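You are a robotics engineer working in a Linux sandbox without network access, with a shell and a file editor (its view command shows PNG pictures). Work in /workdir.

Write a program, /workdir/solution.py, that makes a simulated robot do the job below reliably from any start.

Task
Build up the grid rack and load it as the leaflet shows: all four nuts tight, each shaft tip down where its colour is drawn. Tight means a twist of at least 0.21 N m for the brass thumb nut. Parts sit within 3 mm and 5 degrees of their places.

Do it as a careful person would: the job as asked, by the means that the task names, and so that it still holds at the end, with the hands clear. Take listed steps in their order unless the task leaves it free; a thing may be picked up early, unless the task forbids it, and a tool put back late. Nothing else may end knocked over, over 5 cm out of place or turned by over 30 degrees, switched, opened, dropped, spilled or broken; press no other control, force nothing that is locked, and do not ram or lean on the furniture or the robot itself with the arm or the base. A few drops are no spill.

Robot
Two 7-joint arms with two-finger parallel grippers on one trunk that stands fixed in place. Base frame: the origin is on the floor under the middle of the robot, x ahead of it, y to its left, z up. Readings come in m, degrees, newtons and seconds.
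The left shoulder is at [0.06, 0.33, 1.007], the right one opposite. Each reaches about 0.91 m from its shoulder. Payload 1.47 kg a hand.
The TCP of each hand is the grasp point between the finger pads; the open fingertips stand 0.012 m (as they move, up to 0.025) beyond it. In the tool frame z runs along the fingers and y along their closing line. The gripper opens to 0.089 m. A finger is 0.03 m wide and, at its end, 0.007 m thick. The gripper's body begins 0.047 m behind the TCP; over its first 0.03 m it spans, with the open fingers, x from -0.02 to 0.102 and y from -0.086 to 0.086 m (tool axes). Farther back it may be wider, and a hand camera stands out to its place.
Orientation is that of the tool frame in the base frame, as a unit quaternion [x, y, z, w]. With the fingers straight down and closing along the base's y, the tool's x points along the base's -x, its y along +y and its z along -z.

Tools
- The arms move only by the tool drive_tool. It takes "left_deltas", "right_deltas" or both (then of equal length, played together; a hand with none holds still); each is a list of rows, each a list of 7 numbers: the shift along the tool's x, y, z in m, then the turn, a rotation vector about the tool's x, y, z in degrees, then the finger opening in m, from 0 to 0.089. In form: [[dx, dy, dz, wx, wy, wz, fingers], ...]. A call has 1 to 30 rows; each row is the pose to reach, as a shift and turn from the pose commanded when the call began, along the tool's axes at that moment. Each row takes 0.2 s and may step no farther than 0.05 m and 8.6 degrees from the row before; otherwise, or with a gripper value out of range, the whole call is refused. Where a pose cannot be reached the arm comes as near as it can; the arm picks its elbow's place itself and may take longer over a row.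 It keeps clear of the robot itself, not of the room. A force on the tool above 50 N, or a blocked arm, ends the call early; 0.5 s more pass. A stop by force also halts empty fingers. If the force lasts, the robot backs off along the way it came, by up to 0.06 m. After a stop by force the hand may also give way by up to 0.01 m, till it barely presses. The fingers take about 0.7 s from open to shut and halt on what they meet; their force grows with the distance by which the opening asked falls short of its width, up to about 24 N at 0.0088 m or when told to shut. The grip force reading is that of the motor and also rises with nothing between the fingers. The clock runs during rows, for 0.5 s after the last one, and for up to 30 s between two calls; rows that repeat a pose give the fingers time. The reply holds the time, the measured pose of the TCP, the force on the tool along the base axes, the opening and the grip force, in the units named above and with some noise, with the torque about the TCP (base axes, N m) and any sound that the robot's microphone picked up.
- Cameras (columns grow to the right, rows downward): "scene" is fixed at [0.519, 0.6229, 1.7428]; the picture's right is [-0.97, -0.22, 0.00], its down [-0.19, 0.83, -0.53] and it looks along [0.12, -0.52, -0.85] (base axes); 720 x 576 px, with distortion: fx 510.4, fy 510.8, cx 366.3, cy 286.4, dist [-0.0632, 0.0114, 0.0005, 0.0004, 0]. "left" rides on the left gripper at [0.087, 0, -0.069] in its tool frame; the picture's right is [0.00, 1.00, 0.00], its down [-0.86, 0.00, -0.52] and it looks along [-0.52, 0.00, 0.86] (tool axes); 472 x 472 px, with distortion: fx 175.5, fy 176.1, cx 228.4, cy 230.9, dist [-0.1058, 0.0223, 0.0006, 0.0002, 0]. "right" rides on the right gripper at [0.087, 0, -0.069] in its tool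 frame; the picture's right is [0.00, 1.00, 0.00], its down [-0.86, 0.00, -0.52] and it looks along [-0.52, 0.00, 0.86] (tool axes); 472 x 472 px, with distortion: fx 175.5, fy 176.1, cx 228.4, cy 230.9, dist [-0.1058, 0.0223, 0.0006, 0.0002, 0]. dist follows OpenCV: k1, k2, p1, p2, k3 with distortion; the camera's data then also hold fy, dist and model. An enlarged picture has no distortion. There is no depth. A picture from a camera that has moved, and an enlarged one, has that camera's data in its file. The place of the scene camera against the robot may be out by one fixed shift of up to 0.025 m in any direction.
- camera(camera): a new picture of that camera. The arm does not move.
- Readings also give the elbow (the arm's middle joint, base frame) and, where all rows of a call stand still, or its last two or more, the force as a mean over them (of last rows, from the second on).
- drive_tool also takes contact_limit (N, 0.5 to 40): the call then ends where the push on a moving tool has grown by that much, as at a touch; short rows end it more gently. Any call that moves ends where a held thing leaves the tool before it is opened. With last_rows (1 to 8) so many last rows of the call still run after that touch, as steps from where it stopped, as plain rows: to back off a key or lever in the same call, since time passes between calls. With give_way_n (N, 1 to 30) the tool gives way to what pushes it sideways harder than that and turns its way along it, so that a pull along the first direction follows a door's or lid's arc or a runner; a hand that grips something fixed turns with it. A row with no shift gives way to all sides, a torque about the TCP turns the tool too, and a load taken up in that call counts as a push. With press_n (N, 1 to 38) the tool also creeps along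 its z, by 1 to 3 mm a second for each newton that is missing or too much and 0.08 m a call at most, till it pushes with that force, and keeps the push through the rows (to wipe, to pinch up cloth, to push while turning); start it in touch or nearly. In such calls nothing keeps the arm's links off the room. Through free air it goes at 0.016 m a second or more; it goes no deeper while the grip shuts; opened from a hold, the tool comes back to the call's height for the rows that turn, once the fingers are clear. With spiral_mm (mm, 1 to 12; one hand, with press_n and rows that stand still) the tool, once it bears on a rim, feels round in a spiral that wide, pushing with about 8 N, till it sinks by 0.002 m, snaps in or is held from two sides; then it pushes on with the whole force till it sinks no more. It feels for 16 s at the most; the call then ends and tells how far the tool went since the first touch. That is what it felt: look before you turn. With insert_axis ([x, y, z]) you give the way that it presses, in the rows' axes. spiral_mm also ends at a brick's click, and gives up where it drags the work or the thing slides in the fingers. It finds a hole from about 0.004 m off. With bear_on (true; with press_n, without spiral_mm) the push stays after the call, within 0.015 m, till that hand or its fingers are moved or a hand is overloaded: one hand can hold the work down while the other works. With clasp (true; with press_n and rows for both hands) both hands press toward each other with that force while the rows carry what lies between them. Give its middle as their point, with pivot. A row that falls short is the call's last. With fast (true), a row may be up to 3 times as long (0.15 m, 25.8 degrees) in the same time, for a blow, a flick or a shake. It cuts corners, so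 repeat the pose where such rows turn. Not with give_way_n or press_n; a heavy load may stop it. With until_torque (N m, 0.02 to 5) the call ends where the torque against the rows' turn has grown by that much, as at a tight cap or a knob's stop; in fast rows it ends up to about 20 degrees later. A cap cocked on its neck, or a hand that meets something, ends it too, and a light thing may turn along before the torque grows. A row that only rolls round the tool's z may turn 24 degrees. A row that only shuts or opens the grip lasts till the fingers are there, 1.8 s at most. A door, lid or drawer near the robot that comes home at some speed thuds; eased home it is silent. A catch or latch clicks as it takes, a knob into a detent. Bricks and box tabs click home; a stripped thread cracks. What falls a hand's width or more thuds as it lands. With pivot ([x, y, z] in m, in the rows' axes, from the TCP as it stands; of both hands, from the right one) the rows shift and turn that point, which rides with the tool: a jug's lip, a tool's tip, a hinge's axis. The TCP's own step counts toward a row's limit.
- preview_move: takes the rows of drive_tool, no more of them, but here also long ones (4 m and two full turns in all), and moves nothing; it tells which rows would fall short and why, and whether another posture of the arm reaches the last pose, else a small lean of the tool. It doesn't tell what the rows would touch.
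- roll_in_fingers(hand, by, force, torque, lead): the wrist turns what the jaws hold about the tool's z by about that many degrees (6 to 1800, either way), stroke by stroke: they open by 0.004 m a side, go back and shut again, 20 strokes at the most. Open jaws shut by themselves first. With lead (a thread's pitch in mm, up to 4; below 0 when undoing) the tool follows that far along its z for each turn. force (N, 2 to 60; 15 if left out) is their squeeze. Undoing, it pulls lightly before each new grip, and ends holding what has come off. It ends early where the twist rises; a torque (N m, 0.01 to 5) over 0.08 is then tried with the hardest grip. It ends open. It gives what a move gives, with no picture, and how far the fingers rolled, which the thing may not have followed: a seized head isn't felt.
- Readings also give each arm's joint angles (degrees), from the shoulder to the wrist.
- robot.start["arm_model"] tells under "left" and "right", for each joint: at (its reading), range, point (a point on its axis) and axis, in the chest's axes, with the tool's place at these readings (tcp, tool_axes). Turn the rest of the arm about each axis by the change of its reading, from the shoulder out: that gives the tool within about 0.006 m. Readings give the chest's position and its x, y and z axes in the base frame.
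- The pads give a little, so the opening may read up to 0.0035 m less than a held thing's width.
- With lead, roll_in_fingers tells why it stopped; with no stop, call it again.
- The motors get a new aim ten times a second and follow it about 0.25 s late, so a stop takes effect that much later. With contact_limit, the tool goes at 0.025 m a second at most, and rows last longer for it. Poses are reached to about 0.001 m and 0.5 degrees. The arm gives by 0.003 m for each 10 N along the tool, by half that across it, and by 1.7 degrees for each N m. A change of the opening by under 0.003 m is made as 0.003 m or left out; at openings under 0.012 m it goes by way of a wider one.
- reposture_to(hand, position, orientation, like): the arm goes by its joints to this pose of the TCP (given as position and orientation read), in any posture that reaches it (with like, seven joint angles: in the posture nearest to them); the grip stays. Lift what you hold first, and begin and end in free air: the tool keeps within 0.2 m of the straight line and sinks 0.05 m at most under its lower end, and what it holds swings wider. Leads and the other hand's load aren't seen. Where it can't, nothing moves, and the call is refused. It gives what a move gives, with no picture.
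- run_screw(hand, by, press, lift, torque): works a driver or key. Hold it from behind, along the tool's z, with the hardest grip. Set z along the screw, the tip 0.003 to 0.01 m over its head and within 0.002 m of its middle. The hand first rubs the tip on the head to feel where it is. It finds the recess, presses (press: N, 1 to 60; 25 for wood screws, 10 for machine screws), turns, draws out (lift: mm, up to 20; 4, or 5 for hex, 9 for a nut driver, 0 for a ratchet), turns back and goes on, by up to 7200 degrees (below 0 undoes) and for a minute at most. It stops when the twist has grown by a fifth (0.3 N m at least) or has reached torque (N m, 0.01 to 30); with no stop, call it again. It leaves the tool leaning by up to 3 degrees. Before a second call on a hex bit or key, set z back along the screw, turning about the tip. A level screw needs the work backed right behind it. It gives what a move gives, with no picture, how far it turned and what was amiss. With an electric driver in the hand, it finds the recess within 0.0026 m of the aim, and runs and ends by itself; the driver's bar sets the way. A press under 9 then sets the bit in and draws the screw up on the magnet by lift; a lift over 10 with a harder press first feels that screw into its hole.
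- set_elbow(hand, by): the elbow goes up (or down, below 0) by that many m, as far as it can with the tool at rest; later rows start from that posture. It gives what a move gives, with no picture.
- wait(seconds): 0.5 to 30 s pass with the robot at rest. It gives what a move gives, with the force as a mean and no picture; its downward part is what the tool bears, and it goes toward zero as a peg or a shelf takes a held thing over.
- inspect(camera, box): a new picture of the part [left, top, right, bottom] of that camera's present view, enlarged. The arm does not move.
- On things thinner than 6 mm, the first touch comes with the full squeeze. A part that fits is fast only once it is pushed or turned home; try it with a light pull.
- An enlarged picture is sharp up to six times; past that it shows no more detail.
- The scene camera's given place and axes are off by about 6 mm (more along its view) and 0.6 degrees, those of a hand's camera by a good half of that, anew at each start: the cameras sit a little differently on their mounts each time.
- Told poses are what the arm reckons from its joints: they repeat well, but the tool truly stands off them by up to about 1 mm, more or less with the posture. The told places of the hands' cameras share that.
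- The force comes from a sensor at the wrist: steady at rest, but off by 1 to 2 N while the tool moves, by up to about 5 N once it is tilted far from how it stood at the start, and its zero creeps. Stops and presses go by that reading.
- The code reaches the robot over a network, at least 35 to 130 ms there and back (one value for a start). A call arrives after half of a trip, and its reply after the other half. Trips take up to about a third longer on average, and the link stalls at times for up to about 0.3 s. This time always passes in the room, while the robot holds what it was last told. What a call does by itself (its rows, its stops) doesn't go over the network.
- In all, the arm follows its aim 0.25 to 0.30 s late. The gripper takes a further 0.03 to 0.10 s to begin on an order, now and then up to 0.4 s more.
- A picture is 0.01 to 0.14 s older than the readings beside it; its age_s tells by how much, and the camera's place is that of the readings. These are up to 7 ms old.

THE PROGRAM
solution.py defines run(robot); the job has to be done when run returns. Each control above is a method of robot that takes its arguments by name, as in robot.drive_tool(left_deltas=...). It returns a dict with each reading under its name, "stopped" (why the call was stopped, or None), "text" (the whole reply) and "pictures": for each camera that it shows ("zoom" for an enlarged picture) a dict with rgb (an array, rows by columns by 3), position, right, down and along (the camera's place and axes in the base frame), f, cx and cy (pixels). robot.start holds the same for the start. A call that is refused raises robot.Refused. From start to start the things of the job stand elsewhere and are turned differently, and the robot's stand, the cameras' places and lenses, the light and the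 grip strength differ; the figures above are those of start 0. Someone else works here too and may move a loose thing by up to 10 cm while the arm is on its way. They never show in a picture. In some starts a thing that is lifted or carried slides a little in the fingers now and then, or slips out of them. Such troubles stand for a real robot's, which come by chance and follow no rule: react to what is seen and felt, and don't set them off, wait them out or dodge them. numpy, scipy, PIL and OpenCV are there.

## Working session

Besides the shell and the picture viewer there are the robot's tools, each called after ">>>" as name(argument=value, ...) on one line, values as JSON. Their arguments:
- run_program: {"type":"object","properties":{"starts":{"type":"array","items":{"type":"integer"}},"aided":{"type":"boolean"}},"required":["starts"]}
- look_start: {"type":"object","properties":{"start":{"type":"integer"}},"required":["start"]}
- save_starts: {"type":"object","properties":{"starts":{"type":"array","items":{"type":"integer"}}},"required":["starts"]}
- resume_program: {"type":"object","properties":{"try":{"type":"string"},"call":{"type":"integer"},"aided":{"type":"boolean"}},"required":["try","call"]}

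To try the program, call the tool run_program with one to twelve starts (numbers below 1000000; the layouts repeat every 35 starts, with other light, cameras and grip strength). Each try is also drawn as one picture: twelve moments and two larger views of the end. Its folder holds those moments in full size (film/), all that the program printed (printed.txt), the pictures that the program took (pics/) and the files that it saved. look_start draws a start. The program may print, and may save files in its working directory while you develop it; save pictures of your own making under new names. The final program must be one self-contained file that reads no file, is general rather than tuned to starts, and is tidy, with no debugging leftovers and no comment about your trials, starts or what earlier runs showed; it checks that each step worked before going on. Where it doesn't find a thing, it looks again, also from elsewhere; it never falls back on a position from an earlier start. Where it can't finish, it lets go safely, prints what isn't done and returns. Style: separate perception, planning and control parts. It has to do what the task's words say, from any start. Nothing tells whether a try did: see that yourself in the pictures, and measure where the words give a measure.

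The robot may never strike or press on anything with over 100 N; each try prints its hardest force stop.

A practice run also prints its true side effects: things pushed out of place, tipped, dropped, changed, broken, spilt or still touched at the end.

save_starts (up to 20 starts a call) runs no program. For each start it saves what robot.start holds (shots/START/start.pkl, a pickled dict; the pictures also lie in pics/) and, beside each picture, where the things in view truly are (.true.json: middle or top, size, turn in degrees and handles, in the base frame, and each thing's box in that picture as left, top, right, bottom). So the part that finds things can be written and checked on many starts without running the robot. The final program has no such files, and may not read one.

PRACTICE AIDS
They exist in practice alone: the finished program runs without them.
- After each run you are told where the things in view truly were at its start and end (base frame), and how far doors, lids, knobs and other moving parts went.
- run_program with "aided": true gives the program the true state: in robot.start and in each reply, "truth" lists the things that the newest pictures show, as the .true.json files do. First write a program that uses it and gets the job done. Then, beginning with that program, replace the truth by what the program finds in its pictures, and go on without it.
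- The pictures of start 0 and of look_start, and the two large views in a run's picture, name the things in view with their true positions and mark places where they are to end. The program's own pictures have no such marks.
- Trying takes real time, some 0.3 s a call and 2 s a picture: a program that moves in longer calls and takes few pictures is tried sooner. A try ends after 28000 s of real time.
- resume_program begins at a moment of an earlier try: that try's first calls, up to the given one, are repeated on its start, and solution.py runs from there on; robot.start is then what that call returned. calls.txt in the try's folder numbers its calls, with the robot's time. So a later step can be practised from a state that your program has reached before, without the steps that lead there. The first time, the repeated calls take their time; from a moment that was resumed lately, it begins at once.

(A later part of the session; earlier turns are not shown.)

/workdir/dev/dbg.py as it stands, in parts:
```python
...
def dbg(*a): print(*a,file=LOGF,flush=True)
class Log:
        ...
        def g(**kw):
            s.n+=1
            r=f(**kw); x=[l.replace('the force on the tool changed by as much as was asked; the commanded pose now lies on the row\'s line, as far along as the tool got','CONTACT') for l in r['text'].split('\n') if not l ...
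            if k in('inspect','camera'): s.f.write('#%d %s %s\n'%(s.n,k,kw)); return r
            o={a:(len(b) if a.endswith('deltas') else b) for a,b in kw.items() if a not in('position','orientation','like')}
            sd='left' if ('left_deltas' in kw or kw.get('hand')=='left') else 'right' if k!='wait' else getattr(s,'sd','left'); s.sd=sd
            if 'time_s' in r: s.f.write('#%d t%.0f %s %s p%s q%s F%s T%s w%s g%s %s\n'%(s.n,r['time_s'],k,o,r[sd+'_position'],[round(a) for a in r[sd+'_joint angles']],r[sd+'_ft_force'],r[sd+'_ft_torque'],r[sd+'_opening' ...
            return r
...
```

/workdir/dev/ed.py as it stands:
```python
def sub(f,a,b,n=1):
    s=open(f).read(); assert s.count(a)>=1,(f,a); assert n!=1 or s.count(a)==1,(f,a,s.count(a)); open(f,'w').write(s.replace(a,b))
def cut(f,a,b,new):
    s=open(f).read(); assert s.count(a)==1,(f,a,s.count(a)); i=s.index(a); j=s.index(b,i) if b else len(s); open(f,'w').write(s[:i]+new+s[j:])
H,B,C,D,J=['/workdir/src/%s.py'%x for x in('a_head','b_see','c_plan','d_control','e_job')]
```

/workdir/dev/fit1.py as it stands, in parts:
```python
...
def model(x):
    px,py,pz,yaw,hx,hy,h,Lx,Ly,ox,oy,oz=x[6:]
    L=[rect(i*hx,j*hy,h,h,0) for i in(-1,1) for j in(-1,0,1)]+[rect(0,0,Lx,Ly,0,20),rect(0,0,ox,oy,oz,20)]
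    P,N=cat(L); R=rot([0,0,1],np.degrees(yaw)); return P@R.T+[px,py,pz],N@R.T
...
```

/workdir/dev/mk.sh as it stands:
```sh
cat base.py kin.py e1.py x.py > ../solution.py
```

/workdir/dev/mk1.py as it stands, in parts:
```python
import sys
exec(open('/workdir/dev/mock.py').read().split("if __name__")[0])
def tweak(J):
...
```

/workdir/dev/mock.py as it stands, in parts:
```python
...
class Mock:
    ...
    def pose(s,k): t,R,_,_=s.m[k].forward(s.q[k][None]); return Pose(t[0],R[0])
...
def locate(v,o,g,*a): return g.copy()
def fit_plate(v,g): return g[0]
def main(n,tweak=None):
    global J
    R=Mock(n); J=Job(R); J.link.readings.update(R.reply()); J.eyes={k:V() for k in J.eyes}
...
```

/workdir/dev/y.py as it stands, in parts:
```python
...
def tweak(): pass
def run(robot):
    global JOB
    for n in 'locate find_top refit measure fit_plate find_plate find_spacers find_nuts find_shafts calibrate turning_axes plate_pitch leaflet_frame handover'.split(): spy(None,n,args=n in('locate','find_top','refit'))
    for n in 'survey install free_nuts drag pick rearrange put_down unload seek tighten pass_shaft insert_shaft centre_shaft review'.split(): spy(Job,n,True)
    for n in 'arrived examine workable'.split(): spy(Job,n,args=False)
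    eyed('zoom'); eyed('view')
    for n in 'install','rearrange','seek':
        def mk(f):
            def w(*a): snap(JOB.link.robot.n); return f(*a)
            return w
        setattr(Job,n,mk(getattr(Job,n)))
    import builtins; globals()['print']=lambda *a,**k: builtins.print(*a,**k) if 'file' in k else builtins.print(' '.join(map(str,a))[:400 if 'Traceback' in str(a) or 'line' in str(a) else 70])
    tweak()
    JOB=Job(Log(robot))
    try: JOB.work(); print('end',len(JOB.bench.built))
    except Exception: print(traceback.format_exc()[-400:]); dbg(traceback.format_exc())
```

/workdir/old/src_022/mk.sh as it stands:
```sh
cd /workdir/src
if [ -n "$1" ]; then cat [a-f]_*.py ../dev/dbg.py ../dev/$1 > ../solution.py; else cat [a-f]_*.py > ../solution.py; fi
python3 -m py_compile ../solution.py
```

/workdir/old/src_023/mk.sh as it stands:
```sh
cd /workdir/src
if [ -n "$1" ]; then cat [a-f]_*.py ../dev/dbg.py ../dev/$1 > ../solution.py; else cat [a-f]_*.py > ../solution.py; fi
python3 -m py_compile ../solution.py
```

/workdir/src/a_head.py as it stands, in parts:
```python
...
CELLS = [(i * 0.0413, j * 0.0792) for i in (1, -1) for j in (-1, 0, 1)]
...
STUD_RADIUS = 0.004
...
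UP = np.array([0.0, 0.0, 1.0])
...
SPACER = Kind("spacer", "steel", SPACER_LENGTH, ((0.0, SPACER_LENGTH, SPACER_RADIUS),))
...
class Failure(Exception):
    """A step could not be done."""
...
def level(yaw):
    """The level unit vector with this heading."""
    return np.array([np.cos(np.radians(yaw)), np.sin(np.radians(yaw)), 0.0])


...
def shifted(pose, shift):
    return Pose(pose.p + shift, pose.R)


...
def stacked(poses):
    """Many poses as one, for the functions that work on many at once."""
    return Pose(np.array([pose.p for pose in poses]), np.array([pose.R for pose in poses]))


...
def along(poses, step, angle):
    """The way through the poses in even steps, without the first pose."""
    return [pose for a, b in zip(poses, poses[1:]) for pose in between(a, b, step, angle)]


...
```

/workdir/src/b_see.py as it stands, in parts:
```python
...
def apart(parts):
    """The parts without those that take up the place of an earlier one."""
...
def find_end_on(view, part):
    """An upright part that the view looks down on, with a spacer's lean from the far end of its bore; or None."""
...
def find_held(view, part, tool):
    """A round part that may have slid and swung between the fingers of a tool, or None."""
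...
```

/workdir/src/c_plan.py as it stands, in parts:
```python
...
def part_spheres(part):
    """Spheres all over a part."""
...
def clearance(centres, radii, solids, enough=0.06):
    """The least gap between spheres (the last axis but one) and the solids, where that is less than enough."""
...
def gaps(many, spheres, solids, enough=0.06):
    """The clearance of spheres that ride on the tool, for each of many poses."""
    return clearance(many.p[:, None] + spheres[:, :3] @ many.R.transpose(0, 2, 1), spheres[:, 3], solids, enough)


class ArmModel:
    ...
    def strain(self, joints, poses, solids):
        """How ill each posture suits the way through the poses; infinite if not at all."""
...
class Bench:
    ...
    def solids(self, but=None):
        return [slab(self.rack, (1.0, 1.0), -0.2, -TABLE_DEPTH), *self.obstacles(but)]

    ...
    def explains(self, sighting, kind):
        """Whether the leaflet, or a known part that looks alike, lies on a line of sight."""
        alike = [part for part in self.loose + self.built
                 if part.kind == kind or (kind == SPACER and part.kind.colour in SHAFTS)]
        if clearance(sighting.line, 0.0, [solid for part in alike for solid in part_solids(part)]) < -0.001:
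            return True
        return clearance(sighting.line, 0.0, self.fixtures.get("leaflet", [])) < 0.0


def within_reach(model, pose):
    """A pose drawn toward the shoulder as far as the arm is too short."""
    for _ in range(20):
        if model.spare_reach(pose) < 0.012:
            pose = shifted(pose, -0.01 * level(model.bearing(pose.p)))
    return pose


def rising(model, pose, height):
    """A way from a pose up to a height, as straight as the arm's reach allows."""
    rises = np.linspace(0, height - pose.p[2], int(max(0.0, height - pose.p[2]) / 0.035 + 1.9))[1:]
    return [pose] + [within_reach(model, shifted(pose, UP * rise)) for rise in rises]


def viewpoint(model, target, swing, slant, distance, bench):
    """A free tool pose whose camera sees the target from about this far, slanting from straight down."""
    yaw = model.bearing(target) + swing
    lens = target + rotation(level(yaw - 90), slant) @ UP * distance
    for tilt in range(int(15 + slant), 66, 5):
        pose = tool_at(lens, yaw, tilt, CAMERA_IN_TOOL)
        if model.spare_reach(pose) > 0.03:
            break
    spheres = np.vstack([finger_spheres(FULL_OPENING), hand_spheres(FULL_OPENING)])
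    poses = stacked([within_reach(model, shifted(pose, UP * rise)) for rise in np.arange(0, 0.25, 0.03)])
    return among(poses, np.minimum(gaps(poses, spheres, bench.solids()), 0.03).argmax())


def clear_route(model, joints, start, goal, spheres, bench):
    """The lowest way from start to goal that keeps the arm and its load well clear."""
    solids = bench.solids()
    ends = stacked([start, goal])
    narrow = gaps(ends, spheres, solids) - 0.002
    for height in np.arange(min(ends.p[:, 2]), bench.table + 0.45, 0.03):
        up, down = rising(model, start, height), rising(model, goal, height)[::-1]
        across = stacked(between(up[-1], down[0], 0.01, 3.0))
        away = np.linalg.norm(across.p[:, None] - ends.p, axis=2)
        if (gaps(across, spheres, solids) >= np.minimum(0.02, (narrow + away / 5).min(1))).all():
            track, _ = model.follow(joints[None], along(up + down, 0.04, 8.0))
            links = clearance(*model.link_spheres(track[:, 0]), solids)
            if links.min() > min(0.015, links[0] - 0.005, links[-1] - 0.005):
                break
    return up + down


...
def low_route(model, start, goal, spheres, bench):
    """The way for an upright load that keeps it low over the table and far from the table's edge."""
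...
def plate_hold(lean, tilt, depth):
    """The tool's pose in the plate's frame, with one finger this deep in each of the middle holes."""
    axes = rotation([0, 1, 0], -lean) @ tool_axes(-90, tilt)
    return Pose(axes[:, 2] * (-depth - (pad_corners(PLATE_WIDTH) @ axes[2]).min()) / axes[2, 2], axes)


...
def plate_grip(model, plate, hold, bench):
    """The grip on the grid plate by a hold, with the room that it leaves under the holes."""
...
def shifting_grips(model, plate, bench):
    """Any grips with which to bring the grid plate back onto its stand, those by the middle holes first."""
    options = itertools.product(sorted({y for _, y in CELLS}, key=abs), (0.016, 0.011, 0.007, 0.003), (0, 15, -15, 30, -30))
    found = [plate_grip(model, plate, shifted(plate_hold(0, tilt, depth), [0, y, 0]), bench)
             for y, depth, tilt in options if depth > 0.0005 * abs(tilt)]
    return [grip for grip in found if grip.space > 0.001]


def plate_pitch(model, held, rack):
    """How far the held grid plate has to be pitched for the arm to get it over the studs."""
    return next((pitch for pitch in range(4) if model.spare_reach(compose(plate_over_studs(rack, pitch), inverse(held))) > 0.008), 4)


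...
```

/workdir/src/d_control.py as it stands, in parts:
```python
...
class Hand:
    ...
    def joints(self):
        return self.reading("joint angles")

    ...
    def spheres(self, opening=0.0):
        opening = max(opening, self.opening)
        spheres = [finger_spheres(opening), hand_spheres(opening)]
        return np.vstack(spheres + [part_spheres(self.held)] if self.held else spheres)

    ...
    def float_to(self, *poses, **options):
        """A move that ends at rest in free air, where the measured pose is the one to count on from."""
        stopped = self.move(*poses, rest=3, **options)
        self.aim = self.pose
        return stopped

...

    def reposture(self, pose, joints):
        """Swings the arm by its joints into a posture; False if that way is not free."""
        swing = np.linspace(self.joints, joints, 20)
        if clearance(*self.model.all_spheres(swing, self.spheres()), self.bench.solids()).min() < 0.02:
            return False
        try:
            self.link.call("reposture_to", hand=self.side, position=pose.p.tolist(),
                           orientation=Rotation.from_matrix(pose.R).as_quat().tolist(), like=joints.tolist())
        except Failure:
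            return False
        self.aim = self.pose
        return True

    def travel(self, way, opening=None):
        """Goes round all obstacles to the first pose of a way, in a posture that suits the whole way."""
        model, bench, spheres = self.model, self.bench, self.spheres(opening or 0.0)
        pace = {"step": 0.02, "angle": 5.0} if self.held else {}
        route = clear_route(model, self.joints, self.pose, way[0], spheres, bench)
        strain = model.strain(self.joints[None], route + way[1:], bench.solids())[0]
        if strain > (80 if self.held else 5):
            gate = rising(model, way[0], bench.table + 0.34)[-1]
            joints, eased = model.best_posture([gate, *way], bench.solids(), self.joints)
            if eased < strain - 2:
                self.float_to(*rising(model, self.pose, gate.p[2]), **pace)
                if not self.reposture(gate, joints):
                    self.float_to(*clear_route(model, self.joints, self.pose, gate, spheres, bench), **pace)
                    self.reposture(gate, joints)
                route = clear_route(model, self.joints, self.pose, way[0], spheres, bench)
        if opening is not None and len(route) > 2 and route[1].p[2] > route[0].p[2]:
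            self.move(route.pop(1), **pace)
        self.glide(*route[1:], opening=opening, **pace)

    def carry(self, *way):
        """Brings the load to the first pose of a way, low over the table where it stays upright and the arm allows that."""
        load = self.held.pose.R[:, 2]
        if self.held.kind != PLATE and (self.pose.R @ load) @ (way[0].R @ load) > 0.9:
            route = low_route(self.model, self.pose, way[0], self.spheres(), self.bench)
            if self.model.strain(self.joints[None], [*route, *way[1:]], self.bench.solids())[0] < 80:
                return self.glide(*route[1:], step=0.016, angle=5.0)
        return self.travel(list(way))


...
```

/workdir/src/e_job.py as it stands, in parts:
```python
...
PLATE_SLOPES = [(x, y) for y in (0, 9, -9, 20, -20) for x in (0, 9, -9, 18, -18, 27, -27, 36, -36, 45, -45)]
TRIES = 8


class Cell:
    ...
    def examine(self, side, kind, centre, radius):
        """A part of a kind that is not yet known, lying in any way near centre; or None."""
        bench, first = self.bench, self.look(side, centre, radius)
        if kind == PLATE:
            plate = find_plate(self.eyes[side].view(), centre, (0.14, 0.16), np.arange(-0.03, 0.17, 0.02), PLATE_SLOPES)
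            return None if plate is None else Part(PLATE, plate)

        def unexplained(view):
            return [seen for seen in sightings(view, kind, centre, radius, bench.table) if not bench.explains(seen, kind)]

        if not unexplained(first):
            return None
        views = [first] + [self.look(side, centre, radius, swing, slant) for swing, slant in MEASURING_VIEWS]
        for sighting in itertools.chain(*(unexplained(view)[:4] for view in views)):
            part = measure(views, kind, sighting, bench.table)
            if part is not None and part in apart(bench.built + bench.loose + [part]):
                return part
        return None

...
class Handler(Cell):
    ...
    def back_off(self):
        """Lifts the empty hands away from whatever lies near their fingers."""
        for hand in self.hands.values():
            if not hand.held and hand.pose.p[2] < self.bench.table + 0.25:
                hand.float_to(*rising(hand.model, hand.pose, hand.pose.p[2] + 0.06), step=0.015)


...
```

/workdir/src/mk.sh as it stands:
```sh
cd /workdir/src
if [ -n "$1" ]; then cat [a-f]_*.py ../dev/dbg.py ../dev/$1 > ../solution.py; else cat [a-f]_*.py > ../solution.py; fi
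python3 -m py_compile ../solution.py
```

```bash
cd /workdir; cat dev/dbg.py; python3 - <<'E'
exec(open('/workdir/dev/ed.py').read())
sub('/workdir/dev/mock.py',"def fit_plate(v,g): return g[0]","def fit_plate(v,g): return g[0]\ndef find_held(v,p,t): return p\ndef find_end_on(v,p): return p")
E
(timeout 550 python3 dev/mock.py 0 1 4 5 8 > /tmp/m1.txt 2>&1 &) ; timeout 550 python3 dev/mock.py 9 12 15 18 19 > /tmp/m2.txt 2>&1; sleep 5; cat /tmp/m1.txt /tmp/m2.txt | cut -c1-170
```

```text
import time, pickle
from PIL import Image
np.set_printoptions(precision=4, suppress=True, linewidth=200)
LOGF=open('log.txt','w')
def dbg(*a): print(*a,file=LOGF,flush=True)
class Log:
    STD=('time_s','left_position','left_orientation','left_ft_','left_opening','left_grasp','left_joint ','left_elbow','right_position','right_orientation','right_ft_','right_opening','right_grasp','right_joint ','right_elbow','chest ','left joints allow','right joints allow','left_mean','right_mean')
    def __init__(s,r): s.r=r; s.start=r.start; s.Refused=r.Refused; s.n=0; s.f=LOGF
    def __getattr__(s,k):
        f=getattr(s.r,k)
        def g(**kw):
            s.n+=1
            r=f(**kw); x=[l.replace('the force on the tool changed by as much as was asked; the commanded pose now lies on the row\'s line, as far along as the tool got','CONTACT') for l in r['text'].split('\n') if not l.startswith(s.STD)]
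            if k in('inspect','camera'): s.f.write('#%d %s %s\n'%(s.n,k,kw)); return r
            o={a:(len(b) if a.endswith('deltas') else b) for a,b in kw.items() if a not in('position','orientation','like')}
            sd='left' if ('left_deltas' in kw or kw.get('hand')=='left') else 'right' if k!='wait' else getattr(s,'sd','left'); s.sd=sd
            if 'time_s' in r: s.f.write('#%d t%.0f %s %s p%s q%s F%s T%s w%s g%s %s\n'%(s.n,r['time_s'],k,o,r[sd+'_position'],[round(a) for a in r[sd+'_joint angles']],r[sd+'_ft_force'],r[sd+'_ft_torque'],r[sd+'_opening'],r[sd+'_grasp_force'],' | '.join(x))); s.f.flush()
            return r
        return g
def show(h,tag=''):
    dbg(tag,h.side[0],'t',h.link.readings['time_s'],'p',h.pose.p,'q',h.joints.round().astype(int),'F',h.reading('ft_force'),'T',h.reading('ft_torque'),'w',h.opening)
def shot(link,cam,name,box=None):
    p=link.robot.inspect(camera=cam,box=[int(b) for b in box])['pictures']['zoom'] if box is not None else link.robot.camera(camera=cam)['pictures'][cam]
    Image.fromarray(p['rgb']).save(name+'.png'); pickle.dump(p,open(name+'.pkl','wb')); return p
def tru(link,name,cam='scene'):
    return [t for t in link.robot.camera(camera=cam)['truth'] if name in t['name']]
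def enter(h,path,boxes):
    q,c=h.model.best_posture(path,boxes,h.joints); dbg('  enter',h.side,None if q is None else q.round(),round(c,1))
    try: h.reposture(path[0],q)
    except Failure as e:
        dbg('   refused',e); h.move(path[0]); show(h,'cart')
        try: h.reposture(path[0],q)
        except Failure as e: dbg('   refused again',e)
start 9 [0.77 0.08 0.78]
   done t=689 repostures 17 flipped ['fit_spacer_1', 'fit_spacer_2'] picks lllllllllrrrrrr cpu 24
start 12 [0.72 0.08 0.78]
   drag [('left', array([-0.007,  0.039,  0.   ]))]
   found nut [ 0.14   0.158 -0.026] lean 0
   done t=733 repostures 21 flipped [] picks lllllllllrrrrrr cpu 37
start 15 [0.72 0.13 0.78]
   done t=724 repostures 20 flipped [] picks lllllrlllrrrrrr cpu 26
start 18 [0.72 0.03 0.78]
   drag [('left', array([0.019, 0.108, 0.   ]))]
   found nut [ 0.129  0.208 -0.025] lean 3
   done t=734 repostures 18 flipped ['fit_spacer_1'] picks lllllrlllrrrrrr cpu 30
start 19 [0.72 0.08 0.78]
   found nut [-0.145  0.096 -0.025] lean 0
   done t=765 repostures 24 flipped ['start_nut_2', 'start_nut_3'] picks llllllrlllrrrrrr cpu 21
```

```bash
sleep 20; cat /tmp/m1.txt | cut -c1-170; ps aux | grep mock | head -3
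```

```text
start 0 [0.72 0.08 0.78]
   done t=735 repostures 23 flipped [] picks lllllrlrlrrrrrr cpu 31
start 1 [ 0.77 -0.02  0.78]
   CLOSE start_nut_1 right move gap -4 (60..7) other 493 [ 0.885 -0.225  0.816]
   CLOSE start_nut_1 right move gap -0 (6..34) other 518 [ 0.816 -0.146  0.957]
   done t=724 repostures 18 flipped ['fit_spacer_2', 'start_nut_2'] picks rllllrlrrrrrrrr cpu 24
start 4 [0.72 0.08 0.78]
   drag [('left', array([0.02, 0.  , 0.  ]))]
   found nut [ 0.13   0.022 -0.025] lean 3
   found nut [-0.145  0.096 -0.025] lean 0
   done t=793 repostures 25 flipped [] picks llllllllrlrrrrrr cpu 49
start 5 [0.72 0.03 0.78]
   done t=720 repostures 21 flipped ['fit_spacer_1'] picks lllllrlllrrrrrr cpu 27
start 8 [ 0.72 -0.02  0.78]
   done t=717 repostures 17 flipped ['fit_spacer_1', 'fit_spacer_2', 'start_nut_3'] picks lllllrlrrrrrrrr cpu 21
agent     7067  0.0  0.0   4320  2688 ?        S    13:05   0:00 grep mock
```

```bash
cd /workdir; python3 - <<'E'
exec(open('/workdir/dev/ed.py').read())
cut(C,'def rising(model','def viewpoint(','''def rising(model, pose, height, slant=UP):
    """A way from a pose up to a height, as straight as the arm's reach allows."""
    rises = np.linspace(0, height - pose.p[2], int(max(0.0, height - pose.p[2]) / 0.035 + 1.9))[1:]
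    return [pose] + [within_reach(model, shifted(pose, slant * rise)) for rise in rises]


def squeeze(way, spheres, solids):
    """How much closer than it has to the tool comes to anything along a way."""
    gap = gaps(stacked([way[0], *along(way, 0.008, 3.0)]), spheres, solids)
    return max(0.0, min(0.006, gap[0] - 0.001, gap[-1] - 0.001) - gap.min())


def escape(model, pose, spheres, bench):
    """The direction in which the tool best rises from a pose: straight up, or slanting where that is too tight."""
    best, least = UP, np.inf
    for slant in [UP] + [UP + level(yaw) * slope for slope in (0.15, 0.35, 0.7) for yaw in range(0, 360, 45)]:
        tight = squeeze(rising(model, pose, bench.table + 0.3, slant), spheres, bench.solids())
        if tight < least:
            best, least = slant, tight
        if not least:
            break
    return best


''')
sub(C,'''    for height in np.arange(min(ends.p[:, 2]), bench.table + 0.45, 0.03):
        up, down = rising(model, start, height), rising(model, goal, height)[::-1]
''','''    slants = [escape(model, pose, spheres, bench) for pose in (start, goal)]
    for height in np.arange(min(ends.p[:, 2]), bench.table + 0.45, 0.03):
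        up, down = rising(model, start, height, slants[0]), rising(model, goal, height, slants[1])[::-1]
''')
sub(D,'''            gate = rising(model, way[0], bench.table + 0.34)[-1]
''','''            gate = rising(model, way[0], bench.table + 0.34, escape(model, way[0], spheres, bench))[-1]
''')
sub(D,'''                self.float_to(*rising(model, self.pose, gate.p[2]), **pace)
''','''                self.rise_to(gate.p[2], **pace)
''')
sub(D,'''    def reposture(self, pose, joints):''','''    def rise_to(self, height, **options):
        slant = escape(self.model, self.pose, self.spheres(), self.bench)
        self.float_to(*rising(self.model, self.pose, height, slant), **options)

    def reposture(self, pose, joints):''')
sub(D,'''            route = low_route(self.model, self.pose, way[0], self.spheres(), self.bench)
            if self.model.strain(self.joints[None], [*route, *way[1:]], self.bench.solids())[0] < 80:
''','''            route, solids = low_route(self.model, self.pose, way[0], self.spheres(), self.bench), self.bench.solids()
            if (squeeze(route, self.spheres(), solids) < 0.003
                    and self.model.strain(self.joints[None], [*route, *way[1:]], solids)[0] < 80):
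''')
sub(J,"hand.float_to(*rising(hand.model, hand.pose, hand.pose.p[2] + 0.06), step=0.015)","hand.rise_to(hand.pose.p[2] + 0.06, step=0.015)")
cut(C,'    options = itertools.product(sorted({y for','def plate_pitch','''    options = itertools.product(sorted({y for _, y in CELLS}, key=abs), (0.016, 0.011, 0.007, 0.003), (0, 7, 14), (0, 15, -15, 30, -30))
    found = [plate_grip(model, plate, shifted(plate_hold(lean, tilt, depth + 0.001 * lean), [0, y, 0]), bench)
             for y, depth, lean, tilt in options if depth > 0.0005 * abs(tilt)]
    return [grip for grip in found if grip.space > 0.001]


''')
E
timeout 500 python3 dev/mock.py 1 12 | cut -c1-170; for r in 023_start0 023_start4; do grep -n "^== seek\|^>> measure\|^>> examine\|^!!\|T .*spacer" runs/$r/log.txt | cut -c1-150 | awk '!s[substr($0,index($0,":"))]++' | head -40; done
```

```text
start 1 [ 0.77 -0.02  0.78]
   done t=724 repostures 18 flipped ['fit_spacer_2', 'start_nut_2'] picks rllllrlrrrrrrrr cpu 16
start 12 [0.72 0.08 0.78]
   drag [('left', array([-0.007,  0.039,  0.   ]))]
   found nut [ 0.14   0.158 -0.026] lean 0
   done t=733 repostures 21 flipped [] picks lllllllllrrrrrr cpu 25
69:   T ll spacer [0.582, 0.292, 0.799] yaw -90.0 tilt 0 [0.746, 0.852]
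80:   T ll spacer [0.764, -0.027, 0.974] yaw -128.0 tilt 0 [0.921, 1.027]
90:   T ll spacer [0.795, -0.039, 0.834] yaw -127.0 tilt 0 [0.78, 0.887]
101:   T ll spacer [0.582, 0.357, 0.799] yaw -90.0 tilt 0 [0.746, 0.852]
113:   T ll spacer [0.764, 0.204, 0.977] yaw -100.0 tilt 0 [0.924, 1.03]
123:   T ll spacer [0.794, 0.198, 0.834] yaw -100.0 tilt 0 [0.78, 0.887]
134:   T ll spacer [0.582, 0.422, 0.799] yaw -90.0 tilt 0 [0.746, 0.852]
161:!! install the spacer does not sit in its place
168:== seek [spacer [648.4, -40.8, 863.6]]
178:>> measure  -> None 2.2s
179:>> measure  -> None 2.1s
181:>> measure  -> None 2.3s
182:>> measure  -> None 2.8s
183:>> measure  -> None 2.4s
190:>> examine  -> None 30.0s
200:>> measure  -> None 2.9s
201:>> measure  -> None 2.5s
203:>> measure  -> None 3.4s
204:>> measure  -> None 2.6s
212:>> examine  -> None 33.4s
224:>> measure  -> space[579.7,-38.9,873.7] ax[-0.248,-0.752,0.61] 2.6s
225:>> examine  -> space[579.7,-38.9,873.7] ax[-0.248,-0.752,0.61] 5.8s
234:!! pick the spacer was not where it had been
238:== seek [spacer [579.7, -38.9, 873.7]]
252:>> measure  -> None 3.6s
256:>> measure  -> None 2.0s
261:>> examine  -> None 30.9s
273:>> measure  -> None 3.7s
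274:>> measure  -> None 3.9s
278:>> measure  -> None 3.1s
279:>> measure  -> None 3.2s
281:>> measure  -> None 3.3s
285:>> examine  -> None 40.1s
299:>> measure  -> space[560.4,-48.1,859.3] ax[0.071,-0.614,0.786] 2.1s
300:>> examine  -> space[560.4,-48.1,859.3] ax[0.071,-0.614,0.786] 9.6s
313:== seek [spacer [560.4, -48.1, 859.3]]
328:>> measure  -> None 1.9s
334:>> measure  -> None 2.7s
336:>> examine  -> None 32.5s
352:>> measure  -> None 3.0s
75:== seek [nut [829.8, 100.2, 746.7]]
84:>> measure  -> nut[830.3,102.9,746.6] ax[0.064,0.006,0.998] 0.7s
85:>> examine  -> nut[830.3,102.9,746.6] ax[0.064,0.006,0.998] 1.0s
101:== seek [nut [830.3, 102.9, 746.6]]
108:>> measure  -> nut[829.2,103.8,747.3] ax[0.093,0.022,0.995] 0.7s
109:>> examine  -> nut[829.2,103.8,747.3] ax[0.093,0.022,0.995] 1.0s
127:== seek [nut [829.2, 103.8, 747.3]]
137:>> measure  -> nut[829.4,104.6,747.1] ax[0.09,0.019,0.996] 0.6s
138:>> examine  -> nut[829.4,104.6,747.1] ax[0.09,0.019,0.996] 1.0s
155:== seek [nut [829.4, 104.6, 747.1]]
163:>> measure  -> nut[828.7,103.5,747.0] ax[0.065,0.006,0.998] 0.9s
164:>> examine  -> nut[828.7,103.5,747.0] ax[0.065,0.006,0.998] 1.1s
182:== seek [nut [828.7, 103.5, 747.0]]
191:>> measure  -> nut[828.7,104.0,746.7] ax[0.071,0.018,0.997] 0.7s
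192:>> examine  -> nut[828.7,104.0,746.7] ax[0.071,0.018,0.997] 1.0s
209:== seek [nut [828.7, 104.0, 746.7]]
218:>> measure  -> nut[828.6,104.2,746.8] ax[0.097,0.025,0.995] 0.7s
219:>> examine  -> nut[828.6,104.2,746.8] ax[0.097,0.025,0.995] 0.9s
237:== seek [nut [828.6, 104.2, 746.8]]
246:>> measure  -> nut[828.6,105.1,747.2] ax[0.051,-0.015,0.999] 0.8s
247:>> examine  -> nut[828.6,105.1,747.2] ax[0.051,-0.015,0.999] 1.1s
265:== seek [nut [828.6, 105.1, 747.2]]
272:>> measure  -> nut[828.4,106.5,746.6] ax[0.064,-0.017,0.998] 1.1s
273:>> examine  -> nut[828.4,106.5,746.6] ax[0.064,-0.017,0.998] 1.4s
283:   T ll spacer [0.582, 0.292, 0.799] yaw -90.0 tilt 0 [0.746, 0.852]
295:   T ll spacer [0.765, -0.027, 0.976] yaw -117.0 tilt 1 [0.923, 1.03]
319:   T ll spacer [0.794, -0.039, 0.834] yaw -116.0 tilt 0 [0.78, 0.887]
322:!! install the spacer does not sit in its place
330:== seek [spacer [794.8, -36.8, 834.7]]
340:>> measure  -> space[675.7,-76.4,801.8] ax[-1.0,0.003,0.009] 2.2s
341:>> examine  -> space[675.7,-76.4,801.8] ax[-1.0,0.003,0.009] 5.3s
350:!! pick the spacer was not where it had been
354:== seek [spacer [675.7, -76.4, 801.8]]
363:>> measure  -> None 2.2s
365:>> measure  -> None 2.4s
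366:>> measure  -> None 2.0s
369:>> measure  -> None 2.7s
372:>> measure  -> None 3.3s
375:>> examine  -> None 31.4s
386:>> measure  -> None 2.1s
```

```bash
cd /workdir; python3 - <<'E'
exec(open('/workdir/dev/ed.py').read())
sub(C,'''        return clearance(sighting.line, 0.0, self.fixtures.get("leaflet", [])) < 0.0
''','''        return clearance(sighting.line, 0.0, self.fixtures.get("leaflet", [])) < 0.0

    def admits(self, part):
        """Whether a newly seen part is none of the known ones and, if it has no telling colour, rests on something."""
        if part not in apart(self.built + self.loose + [part]):
            return False
        spheres = part_spheres(part)
        wide = [solid for solid in self.solids() if solid.half[0] > STUD_RADIUS]
        return part.kind != SPACER or (clearance(spheres[:, :3], spheres[:, 3], self.solids()) < 0.007
                                       and clearance(spheres[:, :3], spheres[:, 3], wide) > -0.009)
''')
sub(J,"if part is not None and part in apart(bench.built + bench.loose + [part]):","if part is not None and bench.admits(part):")
sub(J,'''            except Failure:
                if not tries_left:
                    raise
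''','''            except (Failure, *NUMERICAL_ERRORS) as error:
                if not tries_left:
                    raise Failure(error) from error
''')
sub(J,"TRIES = 8\n","TRIES = 8\nNUMERICAL_ERRORS = (ValueError, IndexError, np.linalg.LinAlgError, cv2.error)\n")
Y='/workdir/dev/y.py'
sub(Y,"'locate find_top refit measure fit_plate","'locate find_top refit measure find_held find_end_on fit_plate")
sub(Y,"'survey install free_nuts drag pick","'survey install free_nuts drag present restore_plate pick")
sub(Y,'''            raise
        finally''','''            raise
        except Exception as e:
            if not getattr(e,'told',0): dbg('!! BUG',traceback.format_exc()); print('BUG',JOB.link.robot.n,name,repr(e)); e.told=1
            raise
        finally''')
sub(Y,"    tweak()\n","    import os; dbg('cwd',os.getcwd()); tweak()\n")
E
sh src/mk.sh y.py
```

```text
(no output)
```

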